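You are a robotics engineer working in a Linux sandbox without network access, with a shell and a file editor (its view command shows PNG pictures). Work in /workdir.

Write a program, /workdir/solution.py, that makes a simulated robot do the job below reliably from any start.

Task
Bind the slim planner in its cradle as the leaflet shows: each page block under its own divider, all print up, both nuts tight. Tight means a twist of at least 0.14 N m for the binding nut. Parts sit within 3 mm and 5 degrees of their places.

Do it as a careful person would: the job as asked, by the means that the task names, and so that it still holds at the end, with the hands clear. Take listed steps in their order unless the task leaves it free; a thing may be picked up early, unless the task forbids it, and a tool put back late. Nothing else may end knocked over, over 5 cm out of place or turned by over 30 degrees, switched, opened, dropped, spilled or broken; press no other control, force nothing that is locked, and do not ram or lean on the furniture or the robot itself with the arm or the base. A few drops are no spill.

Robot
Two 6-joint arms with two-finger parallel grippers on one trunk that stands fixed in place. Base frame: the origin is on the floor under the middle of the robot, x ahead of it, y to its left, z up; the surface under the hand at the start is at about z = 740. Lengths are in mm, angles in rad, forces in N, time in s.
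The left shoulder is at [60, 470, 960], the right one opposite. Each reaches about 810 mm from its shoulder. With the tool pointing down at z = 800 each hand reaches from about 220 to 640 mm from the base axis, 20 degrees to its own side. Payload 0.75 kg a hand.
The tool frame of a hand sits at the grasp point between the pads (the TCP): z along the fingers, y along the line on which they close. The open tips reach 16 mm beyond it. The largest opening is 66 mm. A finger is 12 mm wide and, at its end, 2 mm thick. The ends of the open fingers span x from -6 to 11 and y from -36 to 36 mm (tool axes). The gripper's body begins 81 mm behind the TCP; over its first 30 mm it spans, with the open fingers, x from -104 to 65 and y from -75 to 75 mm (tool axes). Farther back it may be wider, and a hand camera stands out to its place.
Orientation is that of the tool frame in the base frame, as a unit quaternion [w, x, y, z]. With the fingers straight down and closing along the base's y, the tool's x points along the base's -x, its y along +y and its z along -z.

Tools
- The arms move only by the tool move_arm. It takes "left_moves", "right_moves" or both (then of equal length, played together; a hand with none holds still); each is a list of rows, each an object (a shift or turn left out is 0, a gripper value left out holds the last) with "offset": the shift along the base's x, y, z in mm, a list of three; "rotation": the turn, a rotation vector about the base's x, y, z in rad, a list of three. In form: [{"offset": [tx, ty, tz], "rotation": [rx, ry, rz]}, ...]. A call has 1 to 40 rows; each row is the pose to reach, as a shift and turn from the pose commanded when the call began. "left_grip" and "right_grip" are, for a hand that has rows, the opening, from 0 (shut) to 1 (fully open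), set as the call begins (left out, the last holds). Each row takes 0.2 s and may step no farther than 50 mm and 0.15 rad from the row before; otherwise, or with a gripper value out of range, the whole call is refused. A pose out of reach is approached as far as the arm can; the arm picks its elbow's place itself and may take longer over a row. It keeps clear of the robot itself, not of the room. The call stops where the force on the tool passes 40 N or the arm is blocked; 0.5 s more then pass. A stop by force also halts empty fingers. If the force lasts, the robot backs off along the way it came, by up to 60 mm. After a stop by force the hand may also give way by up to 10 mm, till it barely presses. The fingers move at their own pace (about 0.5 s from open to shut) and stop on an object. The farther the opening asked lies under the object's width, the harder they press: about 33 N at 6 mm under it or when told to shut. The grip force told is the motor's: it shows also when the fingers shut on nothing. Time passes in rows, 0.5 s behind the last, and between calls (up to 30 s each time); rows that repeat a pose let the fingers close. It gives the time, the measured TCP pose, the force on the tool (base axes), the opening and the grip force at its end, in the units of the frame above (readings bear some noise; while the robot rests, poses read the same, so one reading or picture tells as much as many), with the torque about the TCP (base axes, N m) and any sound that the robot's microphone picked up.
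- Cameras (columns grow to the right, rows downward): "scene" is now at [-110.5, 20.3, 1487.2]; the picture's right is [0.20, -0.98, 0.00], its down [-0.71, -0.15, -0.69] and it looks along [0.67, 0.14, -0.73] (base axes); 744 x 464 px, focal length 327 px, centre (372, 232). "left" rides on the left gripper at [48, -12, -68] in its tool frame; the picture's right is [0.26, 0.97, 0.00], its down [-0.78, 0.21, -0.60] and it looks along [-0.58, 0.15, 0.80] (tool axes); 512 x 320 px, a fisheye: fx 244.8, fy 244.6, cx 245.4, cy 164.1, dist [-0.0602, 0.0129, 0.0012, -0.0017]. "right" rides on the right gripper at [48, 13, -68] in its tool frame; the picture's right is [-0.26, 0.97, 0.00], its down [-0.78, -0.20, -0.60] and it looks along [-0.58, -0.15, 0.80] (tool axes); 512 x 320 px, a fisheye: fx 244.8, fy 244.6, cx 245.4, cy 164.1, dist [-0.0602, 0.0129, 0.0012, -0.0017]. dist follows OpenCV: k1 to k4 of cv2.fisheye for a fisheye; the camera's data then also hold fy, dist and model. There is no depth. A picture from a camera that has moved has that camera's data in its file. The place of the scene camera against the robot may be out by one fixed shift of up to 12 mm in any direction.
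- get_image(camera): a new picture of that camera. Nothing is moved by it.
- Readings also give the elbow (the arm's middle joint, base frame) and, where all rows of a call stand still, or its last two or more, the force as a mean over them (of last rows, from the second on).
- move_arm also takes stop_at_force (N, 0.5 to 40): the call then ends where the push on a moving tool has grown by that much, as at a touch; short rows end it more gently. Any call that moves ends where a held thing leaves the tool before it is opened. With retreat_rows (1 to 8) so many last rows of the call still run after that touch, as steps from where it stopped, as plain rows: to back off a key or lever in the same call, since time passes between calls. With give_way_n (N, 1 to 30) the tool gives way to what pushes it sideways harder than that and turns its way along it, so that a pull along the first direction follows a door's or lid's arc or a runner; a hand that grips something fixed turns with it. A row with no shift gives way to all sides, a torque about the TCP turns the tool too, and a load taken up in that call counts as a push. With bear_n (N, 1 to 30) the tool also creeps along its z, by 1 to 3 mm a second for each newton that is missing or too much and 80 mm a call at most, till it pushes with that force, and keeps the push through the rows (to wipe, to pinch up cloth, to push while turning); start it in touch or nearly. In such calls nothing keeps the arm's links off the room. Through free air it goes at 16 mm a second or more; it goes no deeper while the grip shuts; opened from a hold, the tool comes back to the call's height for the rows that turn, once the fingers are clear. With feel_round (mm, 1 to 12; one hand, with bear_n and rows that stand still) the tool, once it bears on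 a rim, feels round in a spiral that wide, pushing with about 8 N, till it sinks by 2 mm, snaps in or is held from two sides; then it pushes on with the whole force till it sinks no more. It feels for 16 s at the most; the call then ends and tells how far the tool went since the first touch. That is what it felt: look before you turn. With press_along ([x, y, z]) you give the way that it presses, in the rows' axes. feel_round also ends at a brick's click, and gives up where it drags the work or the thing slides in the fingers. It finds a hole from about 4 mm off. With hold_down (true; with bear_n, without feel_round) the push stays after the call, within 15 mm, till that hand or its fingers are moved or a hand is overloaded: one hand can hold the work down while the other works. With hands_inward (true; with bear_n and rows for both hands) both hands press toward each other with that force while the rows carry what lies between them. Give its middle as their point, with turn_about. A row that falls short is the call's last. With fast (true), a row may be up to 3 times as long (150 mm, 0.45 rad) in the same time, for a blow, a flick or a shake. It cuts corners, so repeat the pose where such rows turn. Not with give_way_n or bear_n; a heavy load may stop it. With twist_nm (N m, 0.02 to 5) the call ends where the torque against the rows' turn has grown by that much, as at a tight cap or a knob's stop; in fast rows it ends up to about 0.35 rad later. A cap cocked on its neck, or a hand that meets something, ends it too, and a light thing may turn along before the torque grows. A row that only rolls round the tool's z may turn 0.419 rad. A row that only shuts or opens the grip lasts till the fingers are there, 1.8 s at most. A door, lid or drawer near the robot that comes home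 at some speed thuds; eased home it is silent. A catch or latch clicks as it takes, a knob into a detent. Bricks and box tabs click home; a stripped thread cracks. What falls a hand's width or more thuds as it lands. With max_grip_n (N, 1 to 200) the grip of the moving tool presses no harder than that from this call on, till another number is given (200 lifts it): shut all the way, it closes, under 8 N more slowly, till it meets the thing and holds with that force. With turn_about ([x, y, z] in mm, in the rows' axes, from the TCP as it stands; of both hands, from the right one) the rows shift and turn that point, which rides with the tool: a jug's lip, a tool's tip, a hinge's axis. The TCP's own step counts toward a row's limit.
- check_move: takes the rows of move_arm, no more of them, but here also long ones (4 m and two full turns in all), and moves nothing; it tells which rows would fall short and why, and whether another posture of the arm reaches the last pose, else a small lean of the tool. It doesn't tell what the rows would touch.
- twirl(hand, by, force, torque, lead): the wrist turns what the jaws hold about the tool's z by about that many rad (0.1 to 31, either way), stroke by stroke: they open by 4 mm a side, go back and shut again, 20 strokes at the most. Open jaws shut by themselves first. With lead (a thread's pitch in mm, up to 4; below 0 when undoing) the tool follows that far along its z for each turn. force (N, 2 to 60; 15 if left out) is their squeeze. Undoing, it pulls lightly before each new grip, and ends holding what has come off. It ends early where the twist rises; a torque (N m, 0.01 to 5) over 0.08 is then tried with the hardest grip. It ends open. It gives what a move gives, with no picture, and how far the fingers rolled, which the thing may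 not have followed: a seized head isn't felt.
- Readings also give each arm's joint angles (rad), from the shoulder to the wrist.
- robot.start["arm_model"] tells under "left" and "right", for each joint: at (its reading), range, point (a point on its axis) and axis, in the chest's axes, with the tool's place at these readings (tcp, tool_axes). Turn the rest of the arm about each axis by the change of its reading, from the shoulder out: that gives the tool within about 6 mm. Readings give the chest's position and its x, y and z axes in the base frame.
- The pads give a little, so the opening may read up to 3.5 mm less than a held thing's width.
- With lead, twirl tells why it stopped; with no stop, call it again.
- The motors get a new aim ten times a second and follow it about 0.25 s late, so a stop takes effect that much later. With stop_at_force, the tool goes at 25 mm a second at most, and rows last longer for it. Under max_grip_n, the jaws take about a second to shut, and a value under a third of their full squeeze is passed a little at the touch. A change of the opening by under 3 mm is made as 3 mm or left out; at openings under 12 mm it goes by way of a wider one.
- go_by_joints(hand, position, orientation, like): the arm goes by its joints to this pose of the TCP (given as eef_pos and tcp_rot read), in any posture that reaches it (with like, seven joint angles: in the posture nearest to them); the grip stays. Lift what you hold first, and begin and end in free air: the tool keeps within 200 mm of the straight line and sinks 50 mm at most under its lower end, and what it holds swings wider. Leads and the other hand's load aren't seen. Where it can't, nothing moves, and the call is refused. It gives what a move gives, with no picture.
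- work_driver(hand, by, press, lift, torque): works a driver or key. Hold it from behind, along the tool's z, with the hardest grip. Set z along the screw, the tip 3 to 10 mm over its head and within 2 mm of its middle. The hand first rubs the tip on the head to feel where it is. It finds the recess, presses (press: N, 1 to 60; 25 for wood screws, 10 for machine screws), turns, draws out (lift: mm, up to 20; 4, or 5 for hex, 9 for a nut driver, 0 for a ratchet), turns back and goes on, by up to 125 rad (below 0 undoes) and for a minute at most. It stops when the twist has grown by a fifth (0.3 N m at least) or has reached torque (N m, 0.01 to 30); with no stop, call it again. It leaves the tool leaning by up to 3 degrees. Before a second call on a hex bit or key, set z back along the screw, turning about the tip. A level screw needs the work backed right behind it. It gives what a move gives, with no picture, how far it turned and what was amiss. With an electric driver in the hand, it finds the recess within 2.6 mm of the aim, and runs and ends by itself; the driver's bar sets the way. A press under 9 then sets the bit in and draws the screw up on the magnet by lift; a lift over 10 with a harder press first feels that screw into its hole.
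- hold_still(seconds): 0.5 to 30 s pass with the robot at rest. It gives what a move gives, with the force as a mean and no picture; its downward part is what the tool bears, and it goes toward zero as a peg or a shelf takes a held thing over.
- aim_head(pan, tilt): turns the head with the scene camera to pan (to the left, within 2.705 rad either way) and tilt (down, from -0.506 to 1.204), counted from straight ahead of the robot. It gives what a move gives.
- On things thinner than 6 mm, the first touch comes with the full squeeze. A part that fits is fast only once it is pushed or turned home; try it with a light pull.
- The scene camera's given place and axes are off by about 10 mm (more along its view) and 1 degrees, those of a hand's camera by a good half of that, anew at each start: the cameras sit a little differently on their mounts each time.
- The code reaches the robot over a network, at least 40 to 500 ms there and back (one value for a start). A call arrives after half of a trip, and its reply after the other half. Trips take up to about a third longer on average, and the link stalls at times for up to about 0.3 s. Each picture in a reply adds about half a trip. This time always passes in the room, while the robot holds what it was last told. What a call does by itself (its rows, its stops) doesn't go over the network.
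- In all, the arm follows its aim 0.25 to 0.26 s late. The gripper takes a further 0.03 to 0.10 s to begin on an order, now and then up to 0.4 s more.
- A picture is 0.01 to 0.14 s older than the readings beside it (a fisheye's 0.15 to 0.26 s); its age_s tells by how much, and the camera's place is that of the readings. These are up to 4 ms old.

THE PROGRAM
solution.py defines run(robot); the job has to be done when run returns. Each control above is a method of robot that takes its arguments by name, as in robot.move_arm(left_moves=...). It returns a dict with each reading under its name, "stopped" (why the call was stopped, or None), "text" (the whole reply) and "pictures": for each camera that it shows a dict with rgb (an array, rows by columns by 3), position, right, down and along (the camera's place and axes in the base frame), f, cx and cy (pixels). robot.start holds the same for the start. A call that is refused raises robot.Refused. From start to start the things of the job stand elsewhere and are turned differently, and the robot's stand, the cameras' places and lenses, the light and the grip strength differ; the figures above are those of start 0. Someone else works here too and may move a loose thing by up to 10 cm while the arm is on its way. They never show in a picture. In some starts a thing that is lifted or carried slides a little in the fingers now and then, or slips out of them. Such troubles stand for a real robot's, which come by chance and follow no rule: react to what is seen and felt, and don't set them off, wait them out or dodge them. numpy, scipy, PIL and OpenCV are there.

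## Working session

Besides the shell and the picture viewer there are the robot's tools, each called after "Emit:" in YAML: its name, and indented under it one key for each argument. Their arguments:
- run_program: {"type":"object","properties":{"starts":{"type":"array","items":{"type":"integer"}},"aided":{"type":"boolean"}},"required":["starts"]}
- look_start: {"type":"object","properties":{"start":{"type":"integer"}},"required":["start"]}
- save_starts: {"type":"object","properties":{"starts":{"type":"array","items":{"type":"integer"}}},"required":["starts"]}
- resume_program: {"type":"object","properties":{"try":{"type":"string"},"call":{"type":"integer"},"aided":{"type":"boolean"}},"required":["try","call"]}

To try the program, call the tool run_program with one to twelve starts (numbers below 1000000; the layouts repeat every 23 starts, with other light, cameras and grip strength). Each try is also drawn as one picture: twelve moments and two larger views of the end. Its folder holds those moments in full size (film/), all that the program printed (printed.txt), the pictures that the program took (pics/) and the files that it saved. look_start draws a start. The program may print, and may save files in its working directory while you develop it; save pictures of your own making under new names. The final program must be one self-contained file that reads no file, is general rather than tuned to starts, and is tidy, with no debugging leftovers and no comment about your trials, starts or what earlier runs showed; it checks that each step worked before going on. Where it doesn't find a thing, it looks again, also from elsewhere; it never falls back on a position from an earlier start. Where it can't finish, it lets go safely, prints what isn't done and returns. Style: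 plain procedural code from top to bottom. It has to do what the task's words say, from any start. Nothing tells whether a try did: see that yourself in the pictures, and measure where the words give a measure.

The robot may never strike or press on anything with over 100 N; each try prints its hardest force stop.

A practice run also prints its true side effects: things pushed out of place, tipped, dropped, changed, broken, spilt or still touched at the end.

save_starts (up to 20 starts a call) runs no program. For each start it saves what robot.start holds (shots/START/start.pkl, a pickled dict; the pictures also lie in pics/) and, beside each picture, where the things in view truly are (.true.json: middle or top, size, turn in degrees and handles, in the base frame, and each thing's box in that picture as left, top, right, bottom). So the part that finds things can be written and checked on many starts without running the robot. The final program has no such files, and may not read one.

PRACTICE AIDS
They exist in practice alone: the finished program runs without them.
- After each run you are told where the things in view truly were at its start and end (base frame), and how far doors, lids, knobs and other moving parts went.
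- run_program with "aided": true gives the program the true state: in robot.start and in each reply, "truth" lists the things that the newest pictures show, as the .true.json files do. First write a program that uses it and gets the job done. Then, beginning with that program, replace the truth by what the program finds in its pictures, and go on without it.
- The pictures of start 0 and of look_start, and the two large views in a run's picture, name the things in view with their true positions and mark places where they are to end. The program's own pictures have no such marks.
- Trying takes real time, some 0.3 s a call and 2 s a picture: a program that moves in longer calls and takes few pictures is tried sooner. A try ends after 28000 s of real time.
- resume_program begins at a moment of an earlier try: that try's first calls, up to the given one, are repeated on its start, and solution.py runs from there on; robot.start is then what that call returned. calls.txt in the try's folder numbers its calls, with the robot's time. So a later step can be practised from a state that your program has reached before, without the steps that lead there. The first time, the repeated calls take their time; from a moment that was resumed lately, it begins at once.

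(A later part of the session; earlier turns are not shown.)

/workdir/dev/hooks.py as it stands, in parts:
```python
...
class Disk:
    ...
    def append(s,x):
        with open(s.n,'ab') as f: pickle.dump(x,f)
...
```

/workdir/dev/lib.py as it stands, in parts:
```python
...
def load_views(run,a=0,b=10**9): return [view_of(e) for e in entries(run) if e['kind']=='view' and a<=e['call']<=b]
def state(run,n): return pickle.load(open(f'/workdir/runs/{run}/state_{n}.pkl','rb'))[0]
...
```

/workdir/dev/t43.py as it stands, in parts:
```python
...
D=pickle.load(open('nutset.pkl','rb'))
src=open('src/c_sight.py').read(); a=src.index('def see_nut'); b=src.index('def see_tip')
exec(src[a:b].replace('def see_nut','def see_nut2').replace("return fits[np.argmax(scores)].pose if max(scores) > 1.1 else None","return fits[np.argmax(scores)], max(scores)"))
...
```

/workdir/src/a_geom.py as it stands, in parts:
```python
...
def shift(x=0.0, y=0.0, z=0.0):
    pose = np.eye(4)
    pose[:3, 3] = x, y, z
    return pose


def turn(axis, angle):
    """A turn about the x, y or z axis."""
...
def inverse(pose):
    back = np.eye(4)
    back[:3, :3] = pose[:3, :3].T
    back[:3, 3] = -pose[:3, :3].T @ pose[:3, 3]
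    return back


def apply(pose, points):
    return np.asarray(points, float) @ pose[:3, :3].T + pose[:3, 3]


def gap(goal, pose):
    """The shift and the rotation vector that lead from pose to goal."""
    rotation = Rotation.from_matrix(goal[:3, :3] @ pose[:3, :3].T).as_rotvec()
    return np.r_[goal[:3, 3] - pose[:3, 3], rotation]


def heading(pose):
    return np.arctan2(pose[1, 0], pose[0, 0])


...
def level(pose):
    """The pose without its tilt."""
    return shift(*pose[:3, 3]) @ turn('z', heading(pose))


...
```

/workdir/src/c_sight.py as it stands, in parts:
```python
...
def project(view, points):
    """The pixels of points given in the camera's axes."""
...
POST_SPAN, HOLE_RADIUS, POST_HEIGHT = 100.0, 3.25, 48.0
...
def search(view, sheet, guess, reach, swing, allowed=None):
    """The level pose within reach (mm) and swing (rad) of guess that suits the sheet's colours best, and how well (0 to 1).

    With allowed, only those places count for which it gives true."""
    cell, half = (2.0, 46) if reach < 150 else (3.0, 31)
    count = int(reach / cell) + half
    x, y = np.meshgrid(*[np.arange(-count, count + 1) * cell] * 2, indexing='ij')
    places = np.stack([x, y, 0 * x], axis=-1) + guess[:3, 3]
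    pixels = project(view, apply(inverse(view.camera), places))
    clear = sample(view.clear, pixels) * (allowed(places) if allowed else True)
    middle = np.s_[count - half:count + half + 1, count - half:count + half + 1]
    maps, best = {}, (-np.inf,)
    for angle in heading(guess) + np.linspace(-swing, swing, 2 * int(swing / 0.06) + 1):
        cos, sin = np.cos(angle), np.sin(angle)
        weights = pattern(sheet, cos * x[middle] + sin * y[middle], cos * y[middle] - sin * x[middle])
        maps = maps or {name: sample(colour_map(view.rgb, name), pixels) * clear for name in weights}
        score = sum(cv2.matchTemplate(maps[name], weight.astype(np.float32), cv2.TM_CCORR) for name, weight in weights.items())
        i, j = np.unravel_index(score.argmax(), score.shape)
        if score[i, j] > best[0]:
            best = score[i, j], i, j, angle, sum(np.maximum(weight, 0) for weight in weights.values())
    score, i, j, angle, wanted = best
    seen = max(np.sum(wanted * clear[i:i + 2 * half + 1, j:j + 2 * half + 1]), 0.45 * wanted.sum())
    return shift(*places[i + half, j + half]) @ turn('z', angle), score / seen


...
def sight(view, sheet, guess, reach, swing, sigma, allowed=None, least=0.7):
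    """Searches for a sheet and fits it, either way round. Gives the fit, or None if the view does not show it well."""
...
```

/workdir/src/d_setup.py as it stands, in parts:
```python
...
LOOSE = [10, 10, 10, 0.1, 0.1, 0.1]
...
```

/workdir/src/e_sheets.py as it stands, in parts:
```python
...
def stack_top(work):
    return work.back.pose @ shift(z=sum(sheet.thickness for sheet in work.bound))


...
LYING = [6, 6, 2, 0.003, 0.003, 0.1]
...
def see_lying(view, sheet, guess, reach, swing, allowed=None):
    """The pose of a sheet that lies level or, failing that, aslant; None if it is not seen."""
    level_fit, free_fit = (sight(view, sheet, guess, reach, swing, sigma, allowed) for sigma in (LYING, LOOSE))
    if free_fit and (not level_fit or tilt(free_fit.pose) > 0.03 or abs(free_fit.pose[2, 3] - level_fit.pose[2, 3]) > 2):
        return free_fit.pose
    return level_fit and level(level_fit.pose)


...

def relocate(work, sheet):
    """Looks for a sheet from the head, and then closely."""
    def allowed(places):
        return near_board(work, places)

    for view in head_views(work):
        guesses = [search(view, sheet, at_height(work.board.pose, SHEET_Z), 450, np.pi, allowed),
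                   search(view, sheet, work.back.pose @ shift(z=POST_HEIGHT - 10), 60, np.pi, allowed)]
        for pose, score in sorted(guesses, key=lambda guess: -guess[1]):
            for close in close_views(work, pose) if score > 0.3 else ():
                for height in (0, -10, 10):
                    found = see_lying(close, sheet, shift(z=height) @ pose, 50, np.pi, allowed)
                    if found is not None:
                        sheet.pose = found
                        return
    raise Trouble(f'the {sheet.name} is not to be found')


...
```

View /workdir/m.png

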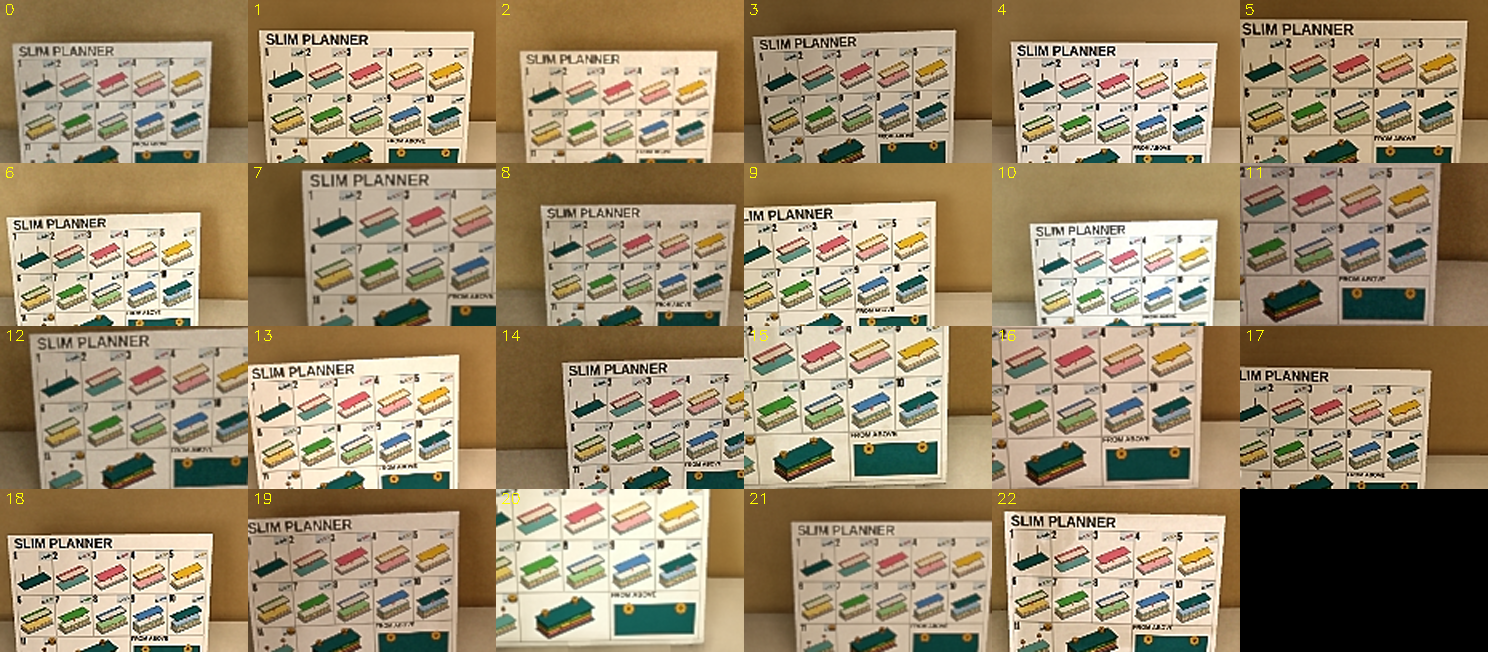

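```bash
cd /workdir && cp -r src src_bak_040 && python3 - <<'E'
def rep(a,b):
    global s
    assert s.count(a)==1,(s.count(a),a); s=s.replace(a,b)
p='src/c_sight.py'; s=open(p).read()
rep('''    """The level pose within reach (mm) and swing (rad) of guess that suits the sheet's colours best, and how well (0 to 1).
''','''    """The pose in the plane of guess, within reach (mm) and swing (rad), that suits the sheet's colours best, and how well (0 to 1).
''')
rep('''    places = np.stack([x, y, 0 * x], axis=-1) + guess[:3, 3]
    pixels = project(view, apply(inverse(view.camera), places))
    clear''','''    places = apply(guess, np.stack([x, y, 0 * x], axis=-1))
    pixels = project(view, apply(inverse(view.camera), places))
    clear''')
rep("for angle in heading(guess) + np.linspace(","for angle in np.linspace(")
rep("return shift(*places[i + half, j + half]) @ turn('z', angle), score / seen","return guess @ shift(x[i + half, 0], y[0, j + half]) @ turn('z', angle), score / seen")
open(p,'w').write(s)
p='src/e_sheets.py'; s=open(p).read()
rep('''    level_fit, free_fit = (sight(view, sheet, guess, reach, swing, sigma, allowed) for sigma in (LYING, LOOSE))
''','''    level_fit, free_fit = sight(view, sheet, level(guess), reach, swing, LYING, allowed), sight(view, sheet, guess, reach, swing, LOOSE, allowed)
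''')
rep('''def relocate(work, sheet):''','''def slanted_planes(work):
    """Planes in which a sheet may lean on the posts or on the stack, to either side."""
    tips = work.back.pose @ shift(0, work.back.holes[0, 1], POST_HEIGHT)
    return [support @ turn('x', side * slope) @ shift(0, -15 * side, 3) for side in (1, -1)
            for support in (tips, stack_top(work) @ shift(0, -28 * side)) for slope in (0.3, 0.55, 0.8, 1.05, 1.3)]


def relocate(work, sheet):''')
open(p,'w').write(s)
E
cat > dev/t54.py <<'E'
exec(open('/workdir/dev/lib.py').read())
def six(p):
    g=gap(p,np.eye(4)); return np.r_[g[:3],np.degrees(g[3:])]
for run,st,calls in(('039_start16',221,(343,363)),('039_start17',173,(244,264,271,278,284))):
    w=state(run,st); sh=w.loose[0]
    for v in load_views(run,calls[0],calls[-1]):
        if v.call not in calls: continue
        t=time.time(); out=[]
        for i,pl in enumerate(slanted_planes(w)+[w.back.pose@shift(z=z) for z in(8,20,38)]):
            pose,sc=search(v,sh,pl,40,.3); f=sight(v,sh,pl,40,.3,LOOSE,None,0.4)
            if f: out.append((f.share+f.holes,i,sc,f))
        out.sort(key=lambda o:-o[0]); print(run,v.call,round(time.time()-t,1))
        for o in out[:4]: print('   ',o[1],'%.2f %.2f %.2f'%(o[2],o[3].share,o[3].holes),six(o[3].pose).round())
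E
python3 dev/t54.py
```

```text
039_start16 343 1.5
    2 0.56 0.99 0.96 [493.   3. 805.  61.  -0.  -0.]
    4 0.50 0.53 0.46 [512.   3. 759.  80. -19.  18.]
    3 0.58 0.68 0.25 [495.   2. 802.  60.   0.  -0.]
    20 0.52 0.47 0.04 [506.  -3. 791.  28.   0.  -0.]
039_start16 363 1.6
    2 0.59 0.96 0.89 [493.   2. 804.  61.  -0.  -0.]
    3 0.58 0.96 0.89 [493.   2. 804.  61.  -0.   0.]
    0 0.52 0.48 0.29 [492.  -2. 813.  31.  -2.   0.]
    1 0.54 0.44 0.29 [491.  -2. 816.  35. -10.   2.]
039_start17 244 1.7
    1 0.58 0.57 0.50 [485.   1. 798.  34.  -0.  -0.]
    19 0.50 0.64 0.32 [482.  27. 779. -82.  -4.  -5.]
    13 0.49 0.49 0.46 [479.  11. 838. -56.  -0.  -1.]
    2 0.66 0.60 0.18 [485.   4. 801.  46.  -1.  -2.]
039_start17 264 1.1
    19 0.46 0.47 0.50 [480.  26. 796. -82.   4.   5.]
039_start17 271 1.7
    18 0.58 0.63 0.25 [471.  25. 797. -81.  -1.  -4.]
    17 0.55 0.63 0.21 [464.  24. 797. -80.  -6. -11.]
    20 0.57 0.68 0.04 [478.   3. 775.   2.   4.  -1.]
    21 0.60 0.64 0.07 [481.   4. 795.  11.  -2.   0.]
039_start17 278 1.7
    2 0.66 0.76 0.64 [486.   3. 800.  49.   1.  -3.]
    1 0.62 0.66 0.64 [495.  -6. 798.   9. -76. 158.]
    19 0.49 0.64 0.50 [483.  26. 792. -82.  -6.  -7.]
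    16 0.69 0.60 0.39 [486.  12. 791. -49. -13.  -8.]
039_start17 284 1.7
    19 0.53 0.75 0.50 [470.  25. 799. -83.  -5.  -6.]
    17 0.65 0.75 0.43 [487.  15. 793. -58.  -4.  -3.]
    18 0.66 0.75 0.43 [485.  15. 798. -60.  -6.  -5.]
    12 0.62 0.78 0.39 [487.  21. 831. -83.  -4.  -5.]
```

```bash
cd /workdir && ls && wc -l src/*.py && diff -r src src_bak_040 | head -150; cat dev/b.sh; cat dev/full.py
```

```text
__pycache__
dev
held_0.pkl
held_1.pkl
m.png
m1.png
nutset.pkl
o0.txt
o1.txt
pics
r38.pkl
r38_0.pkl
r38_1.pkl
r50_0.pkl
r50_1.pkl
runs
s47.pkl
shots
solution.py
src
src_bak_036
src_bak_039
src_bak_040
start0
   79 src/a_geom.py
  209 src/b_arm.py
  438 src/c_sight.py
  133 src/d_setup.py
  475 src/e_sheets.py
  300 src/f_nuts.py
   60 src/g_job.py
 1694 total
diff -r src/c_sight.py src_bak_040/c_sight.py
206c206
<     """The pose in the plane of guess, within reach (mm) and swing (rad), that suits the sheet's colours best, and how well (0 to 1).
---
>     """The level pose within reach (mm) and swing (rad) of guess that suits the sheet's colours best, and how well (0 to 1).
212c212
<     places = apply(guess, np.stack([x, y, 0 * x], axis=-1))
---
>     places = np.stack([x, y, 0 * x], axis=-1) + guess[:3, 3]
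217c217
<     for angle in np.linspace(-swing, swing, 2 * int(swing / 0.06) + 1):
---
>     for angle in heading(guess) + np.linspace(-swing, swing, 2 * int(swing / 0.06) + 1):
227c227
<     return guess @ shift(x[i + half, 0], y[0, j + half]) @ turn('z', angle), score / seen
---
>     return shift(*places[i + half, j + half]) @ turn('z', angle), score / seen
diff -r src/e_sheets.py src_bak_040/e_sheets.py
209c209
<     level_fit, free_fit = sight(view, sheet, level(guess), reach, swing, LYING, allowed), sight(view, sheet, guess, reach, swing, LOOSE, allowed)
---
>     level_fit, free_fit = (sight(view, sheet, guess, reach, swing, sigma, allowed) for sigma in (LYING, LOOSE))
239,245d238
< 
< 
< def slanted_planes(work):
<     """Planes in which a sheet may lean on the posts or on the stack, to either side."""
<     tips = work.back.pose @ shift(0, work.back.holes[0, 1], POST_HEIGHT)
<     return [support @ turn('x', side * slope) @ shift(0, -15 * side, 3) for side in (1, -1)
<             for support in (tips, stack_top(work) @ shift(0, -28 * side)) for slope in (0.3, 0.55, 0.8, 1.05, 1.3)]
cd /workdir; cat src/*.py dev/hooks.py ${1:-dev/exp.py} > solution.py; python3 -m py_compile solution.py
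def main(robot):
    global DEBUG; DEBUG=cal_debug
    job(robot)
    print('SUMMARY calls',CALLS[0])
```

```bash
cd /workdir && cat src/a_geom.py src/b_arm.py
```

```text
import itertools
from types import SimpleNamespace

import cv2
import numpy as np
from scipy.ndimage import gaussian_filter1d, map_coordinates
from scipy.optimize import least_squares
from scipy.spatial.transform import Rotation


class Trouble(Exception):
    """A step did not work out; the text tells which."""


# ---------------------------------------------------------------- poses (4 x 4, mm and rad)

def shift(x=0.0, y=0.0, z=0.0):
    pose = np.eye(4)
    pose[:3, 3] = x, y, z
    return pose


def turn(axis, angle):
    """A turn about the x, y or z axis."""
    i = 'xyz'.index(axis)
    j, k = (i + 1) % 3, (i + 2) % 3
    pose = np.eye(4)
    pose[j, j] = pose[k, k] = np.cos(angle)
    pose[k, j] = np.sin(angle)
    pose[j, k] = -pose[k, j]
    return pose


def twist(six):
    """The pose for a shift and a rotation vector."""
    pose = shift(*six[:3])
    pose[:3, :3] = Rotation.from_rotvec(six[3:6]).as_matrix()
    return pose


def inverse(pose):
    back = np.eye(4)
    back[:3, :3] = pose[:3, :3].T
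    back[:3, 3] = -pose[:3, :3].T @ pose[:3, 3]
    return back


def apply(pose, points):
    return np.asarray(points, float) @ pose[:3, :3].T + pose[:3, 3]


def gap(goal, pose):
    """The shift and the rotation vector that lead from pose to goal."""
    rotation = Rotation.from_matrix(goal[:3, :3] @ pose[:3, :3].T).as_rotvec()
    return np.r_[goal[:3, 3] - pose[:3, 3], rotation]


def heading(pose):
    return np.arctan2(pose[1, 0], pose[0, 0])


def tilt(pose):
    return np.arccos(np.clip(pose[2, 2], -1, 1))


def level(pose):
    """The pose without its tilt."""
    return shift(*pose[:3, 3]) @ turn('z', heading(pose))


def at_height(pose, z):
    return shift(z=z - pose[2, 3]) @ pose


def leaning(pitch, roll=0.0):
    """Fingers down and leaning ahead (+x) by pitch, closing along y, with the camera ahead of them."""
    return turn('x', roll) @ turn('y', -pitch) @ turn('x', np.pi)


# ---------------------------------------------------------------- the arms

UPPER_ARM, FOREARM, HAND = (59.5, 300.0), 300.0, 199.8
FULL_OPENING = 66.0
JOINT_LOW = np.array([-3.0, -1.7, 0.36, -2.9, 0.12, -2.98])
JOINT_HIGH = np.array([3.0, 1.22, 3.0, 2.9, 2.1, 2.98])
JOINT_SCATTER = np.array([0.8, 2.0, 2.5, 2.0, 2.5, 2.5]) / 1000
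JOINT_SETS = [np.flatnonzero(used) for used in itertools.product((0, 1), repeat=6) if any(used)]


def make_arm(robot, name):
    side = 1 if name == 'left' else -1
    shoulder = np.add(robot.start['arm_model'][name]['point'][1], robot.start['chest position'])
    right, along = np.array([0.2562 * side, 0.9666, 0.0]), np.array([-0.577, 0.153 * side, 0.802])
    mount = shift(47.8, -12.3 * side, -67.7)
    mount[:3, :3] = Rotation.from_matrix(np.c_[right, np.cross(along, right), along]).as_matrix()
    arm = SimpleNamespace(robot=robot, name=name, side=side, shoulder=shoulder, mount=mount, zero=np.zeros(6), source=None)
    take_reading(arm, robot.start)
    arm.aim = arm.joints.copy()
    return arm


def forward(arm, joints):
    """The tool's pose at these joint angles, and the pose of each joint's axis (along its z)."""
    waist = shift(*arm.shoulder) @ turn('z', -arm.side * joints[0])
    upper = waist @ turn('y', joints[1])
    fore = upper @ shift(UPPER_ARM[0], 0, UPPER_ARM[1]) @ turn('y', joints[2])
    wrist = fore @ shift(z=FOREARM) @ turn('z', -arm.side * joints[3])
    hand = wrist @ turn('y', joints[4])
    tool = hand @ turn('z', -arm.side * joints[5]) @ shift(z=HAND)
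    axes = [-arm.side * waist[:3, 2], upper[:3, 1], fore[:3, 1], -arm.side * wrist[:3, 2], hand[:3, 1],
            -arm.side * tool[:3, 2]]
    return tool, np.array(axes), np.array([link[:3, 3] for link in (waist, upper, fore, wrist, hand, hand)])


def jacobian(arm, joints, point):
    """How a point that rides with the tool shifts, and the tool turns, with each joint."""
    _, axes, pivots = forward(arm, joints)
    return np.c_[np.cross(axes, point - pivots), axes].T


def joints_for(arm, tool):
    """The joint readings at which the tool truly has this pose, or None if it is out of reach."""
    out = apply(tool, [0, 0, -HAND]) - arm.shoulder
    upper, span = np.hypot(*UPPER_ARM), np.linalg.norm(out)
    if not 100 < span < upper + FOREARM:
        return None
    bearing, slope = np.arctan2(out[1], out[0]), np.arctan2(np.hypot(out[0], out[1]), out[2])
    shoulder = slope - np.arccos((upper ** 2 + span ** 2 - FOREARM ** 2) / (2 * upper * span)) - np.arctan2(*UPPER_ARM)
    fore = slope + np.arccos((FOREARM ** 2 + span ** 2 - upper ** 2) / (2 * FOREARM * span))
    wrist = (inverse(turn('z', bearing) @ turn('y', fore)) @ tool)[:3, :3]
    swivel, bend, roll = np.arctan2(wrist[1, 2], wrist[0, 2]), np.arccos(wrist[2, 2]), np.arctan2(wrist[2, 1], -wrist[2, 0])
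    joints = np.array([-arm.side * bearing, shoulder, fore - shoulder, -arm.side * swivel, bend, -arm.side * roll])
    joints -= arm.zero
    return joints if (joints > JOINT_LOW).all() and (joints < JOINT_HIGH).all() else None


def joints_within_reach(arm, tool):
    joints = None if tool is None else joints_for(arm, tool)
    if joints is None:
        raise Trouble(f'a place is out of the reach of the {arm.name} arm')
    return joints


def in_reach(arm, tool, spare=0.12):
    """Whether the arm gets there with so many rad to spare in every joint."""
    joints = joints_for(arm, tool)
    return joints is not None and (joints > JOINT_LOW + spare).all() and (joints < JOINT_HIGH - spare).all()


def take_reading(arm, reply):
    """Keeps the opening, and the joint angles refined by the finer reading of the tool's pose."""
    joints = np.delete(reply[arm.name + '_joint angles'], 2)
    read = shift(*reply[arm.name + '_eef_pos'])
    read[:3, :3] = Rotation.from_quat(np.roll(reply[arm.name + '_tcp_rot'], -1)).as_matrix()
    weight = np.array([0.01, 0.01, 0.01, 1, 1, 1])
    slope = jacobian(arm, joints, read[:3, 3]) * weight[:, None]
    arm.joints = joints + np.linalg.solve(slope.T @ slope + np.eye(6), slope.T @ (gap(read, forward(arm, joints)[0]) * weight))
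    arm.opening = reply[arm.name + '_grip_width']
    arm.reply = reply


def tool_pose(arm):
    return forward(arm, arm.joints + arm.zero)[0]


def friction_lead(arm, joints, way):
    """How far each motor's aim must lie from its joint to move it this way (1, -1; 0 to leave it at rest)."""
    sag = 4.4e-5 * np.linalg.norm((forward(arm, joints)[0][:3, 3] - arm.shoulder)[:2])
    middle = np.array([0.0, -sag - 0.001, -0.008, 0.0, 0.0, 0.0])
    return middle + way * np.array([0.002, sag - 0.002, 0.006, 0.003, 0.004, 0.004])


def order(arm, control, **arguments):
    """Calls one of the robot's controls and keeps this arm's readings."""
    try:
        take_reading(arm, getattr(arm.robot, control)(**arguments))
    except arm.robot.Refused as refusal:
        raise Trouble(f'the robot refused a move ({refusal})') from None
    return arm.reply


def send(arm, aims, **options):
    """Plays a list of motor aims (joint angles) as rows, in as many calls as that takes."""
    poses, last = [], arm.aim
    for aim in aims:
        step = gap(forward(arm, aim)[0], forward(arm, last)[0])
        count = int(max(np.linalg.norm(step[:3]) / 42, np.linalg.norm(step[3:]) / 0.142, np.abs(aim - last).max() / 0.3)) + 1
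        poses += [last + (aim - last) * (i + 1) / count for i in range(count)]
        last = aim
    for first in range(0, len(poses), 21):
        batch, start = poses[first:first + 21], forward(arm, arm.aim)[0]
        steps = [gap(forward(arm, aim)[0], start) for aim in batch]
        rows = [{'offset': step[:3].tolist(), 'rotation': step[3:].tolist()} for step in steps]
        reply = order(arm, 'move_arm', **{arm.name + '_moves': rows}, **options)
        arm.aim = batch[-1]
        if reply['stopped'] or 'out of reach' in reply['text']:
            arm.aim = arm.joints.copy()
            if 'left the tool' in str(reply['stopped']):
                arm.source = None
            raise Trouble(f"the {arm.name} arm did not get through: {reply['stopped'] or 'out of reach'}")


def aims_along(arm, path, share=1.0):
    """The aims that take the joints along a path, each led by its friction the way that it is going, once that has been taken up."""
    ways = share * np.clip(np.diff(path, axis=0) / 0.002, -1, 1)
    aims = [joints + friction_lead(arm, joints, way) for joints, way in zip(path, [0.8 * ways[0], *ways])]
    return aims + aims[-1:]


def follow(arm, path):
    send(arm, aims_along(arm, [arm.joints, *path]))


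def travel(arm, goal, step=35.0):
    """Moves the tool to a pose with the wrist in a straight line, turning it the way round that its joints allow."""
    start, end = tool_pose(arm), joints_within_reach(arm, goal)
    wrists = apply(start, [0, 0, -HAND]), apply(goal, [0, 0, -HAND])
    leans = [turn('z', -heading(pose)) @ shift(*-pose[:3, 3]) @ pose for pose in (start, goal)]
    lean = gap(leans[1], leans[0])
    short = (heading(goal) - heading(start) + np.pi) % (2 * np.pi) - np.pi
    for swing in (short, short - 2 * np.pi * np.sign(short)):
        count = int(max(np.linalg.norm(wrists[1] - wrists[0]) / step, np.hypot(swing, np.linalg.norm(lean)) / 0.11)) + 1
        path = [joints_for(arm, shift(*wrists[0] + share * (wrists[1] - wrists[0])) @ turn('z', heading(start) + share * swing)
                           @ twist(share * lean) @ leans[0] @ shift(z=HAND)) for share in np.arange(1, count + 1) / count]
        path = [joints for joints in path if joints is not None]
        if np.abs(np.diff([arm.joints] + path, axis=0)).max() < 1.0:
            return follow(arm, path)
    follow(arm, np.linspace(arm.joints, end, int(np.abs(end - arm.joints).max() / 0.08) + 2)[1:])


def nudge(arm, error, point, weight):
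    """One small correction, made with those joints that are likely to leave the least weighted error."""
    slope, wanted, best = weight @ jacobian(arm, arm.joints + arm.zero, point), weight @ error, None
    for used in JOINT_SETS:
        part = slope[:, used]
        step = np.linalg.solve(part.T @ part + np.eye(len(used)) * 100, part.T @ wanted)
        left = np.sum((wanted - part @ step) ** 2) + np.sum((part * JOINT_SCATTER[used]) ** 2) + 100 * step @ step
        if best is None or left < best[0]:
            best = left, used, step
    step = np.zeros(6)
    step[best[1]] = best[2]
    move_joints(arm, step)


def move_joints(arm, step):
    """Moves some joints a little while the others stay at rest."""
    way = np.sign(step)
    lead, present = friction_lead(arm, arm.joints, way), arm.aim - arm.joints
    lead += way * np.clip(way * (present - lead), 0, 0.012)
    send(arm, [arm.joints + step + lead] * 2)


def settle(arm, goal, tolerance, held=np.eye(4), tries=10, on_arc=False):
    """Corrects until what is held at this place in the tool lies within tolerance (across, height, tilt, heading) of goal.

    With on_arc, it may stand higher or lower along the arc on which the shoulder alone moves it."""
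    weight = np.diag(1 / np.array(tolerance)[[0, 0, 1, 2, 2, 3]])
    if on_arc:
        arc = jacobian(arm, arm.joints + arm.zero, goal[:3, 3])[:3, 1]
        weight[:2, 2] = -arc[:2] / arc[2] / tolerance[0]
    for attempt in range(tries + 1):
        now = tool_pose(arm) @ held
        error = gap(goal, now)
        if np.hypot(*(weight @ error)[:2]) < 1 and np.abs(weight @ error).max() < 1:
            return True
        if attempt < tries:
            nudge(arm, error, now[:3, 3], weight)
    return False


def grip_order(arm, opening, force=200):
    return {arm.name + '_grip': min(opening / FULL_OPENING, 1.0), 'max_grip_n': force}


def set_grip(arm, opening, force=200, wait=3):
    """Opens or shuts the fingers to so many mm while the arm rests."""
    send(arm, [arm.joints + friction_lead(arm, arm.joints, 0)] * wait, **grip_order(arm, opening, force))


def jump(arm, goal):
    """Goes to a pose in free air by its joints, which also makes the motors' aim known exactly."""
    aim = joints_within_reach(arm, goal)
    pose = forward(arm, aim)[0]
    orientation = np.roll(Rotation.from_matrix(pose[:3, :3]).as_quat(), 1)
    order(arm, 'go_by_joints', hand=arm.name, position=pose[:3, 3].tolist(), orientation=orientation.tolist(),
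          like=np.insert(aim, 2, 0).tolist())
    arm.aim = aim
```

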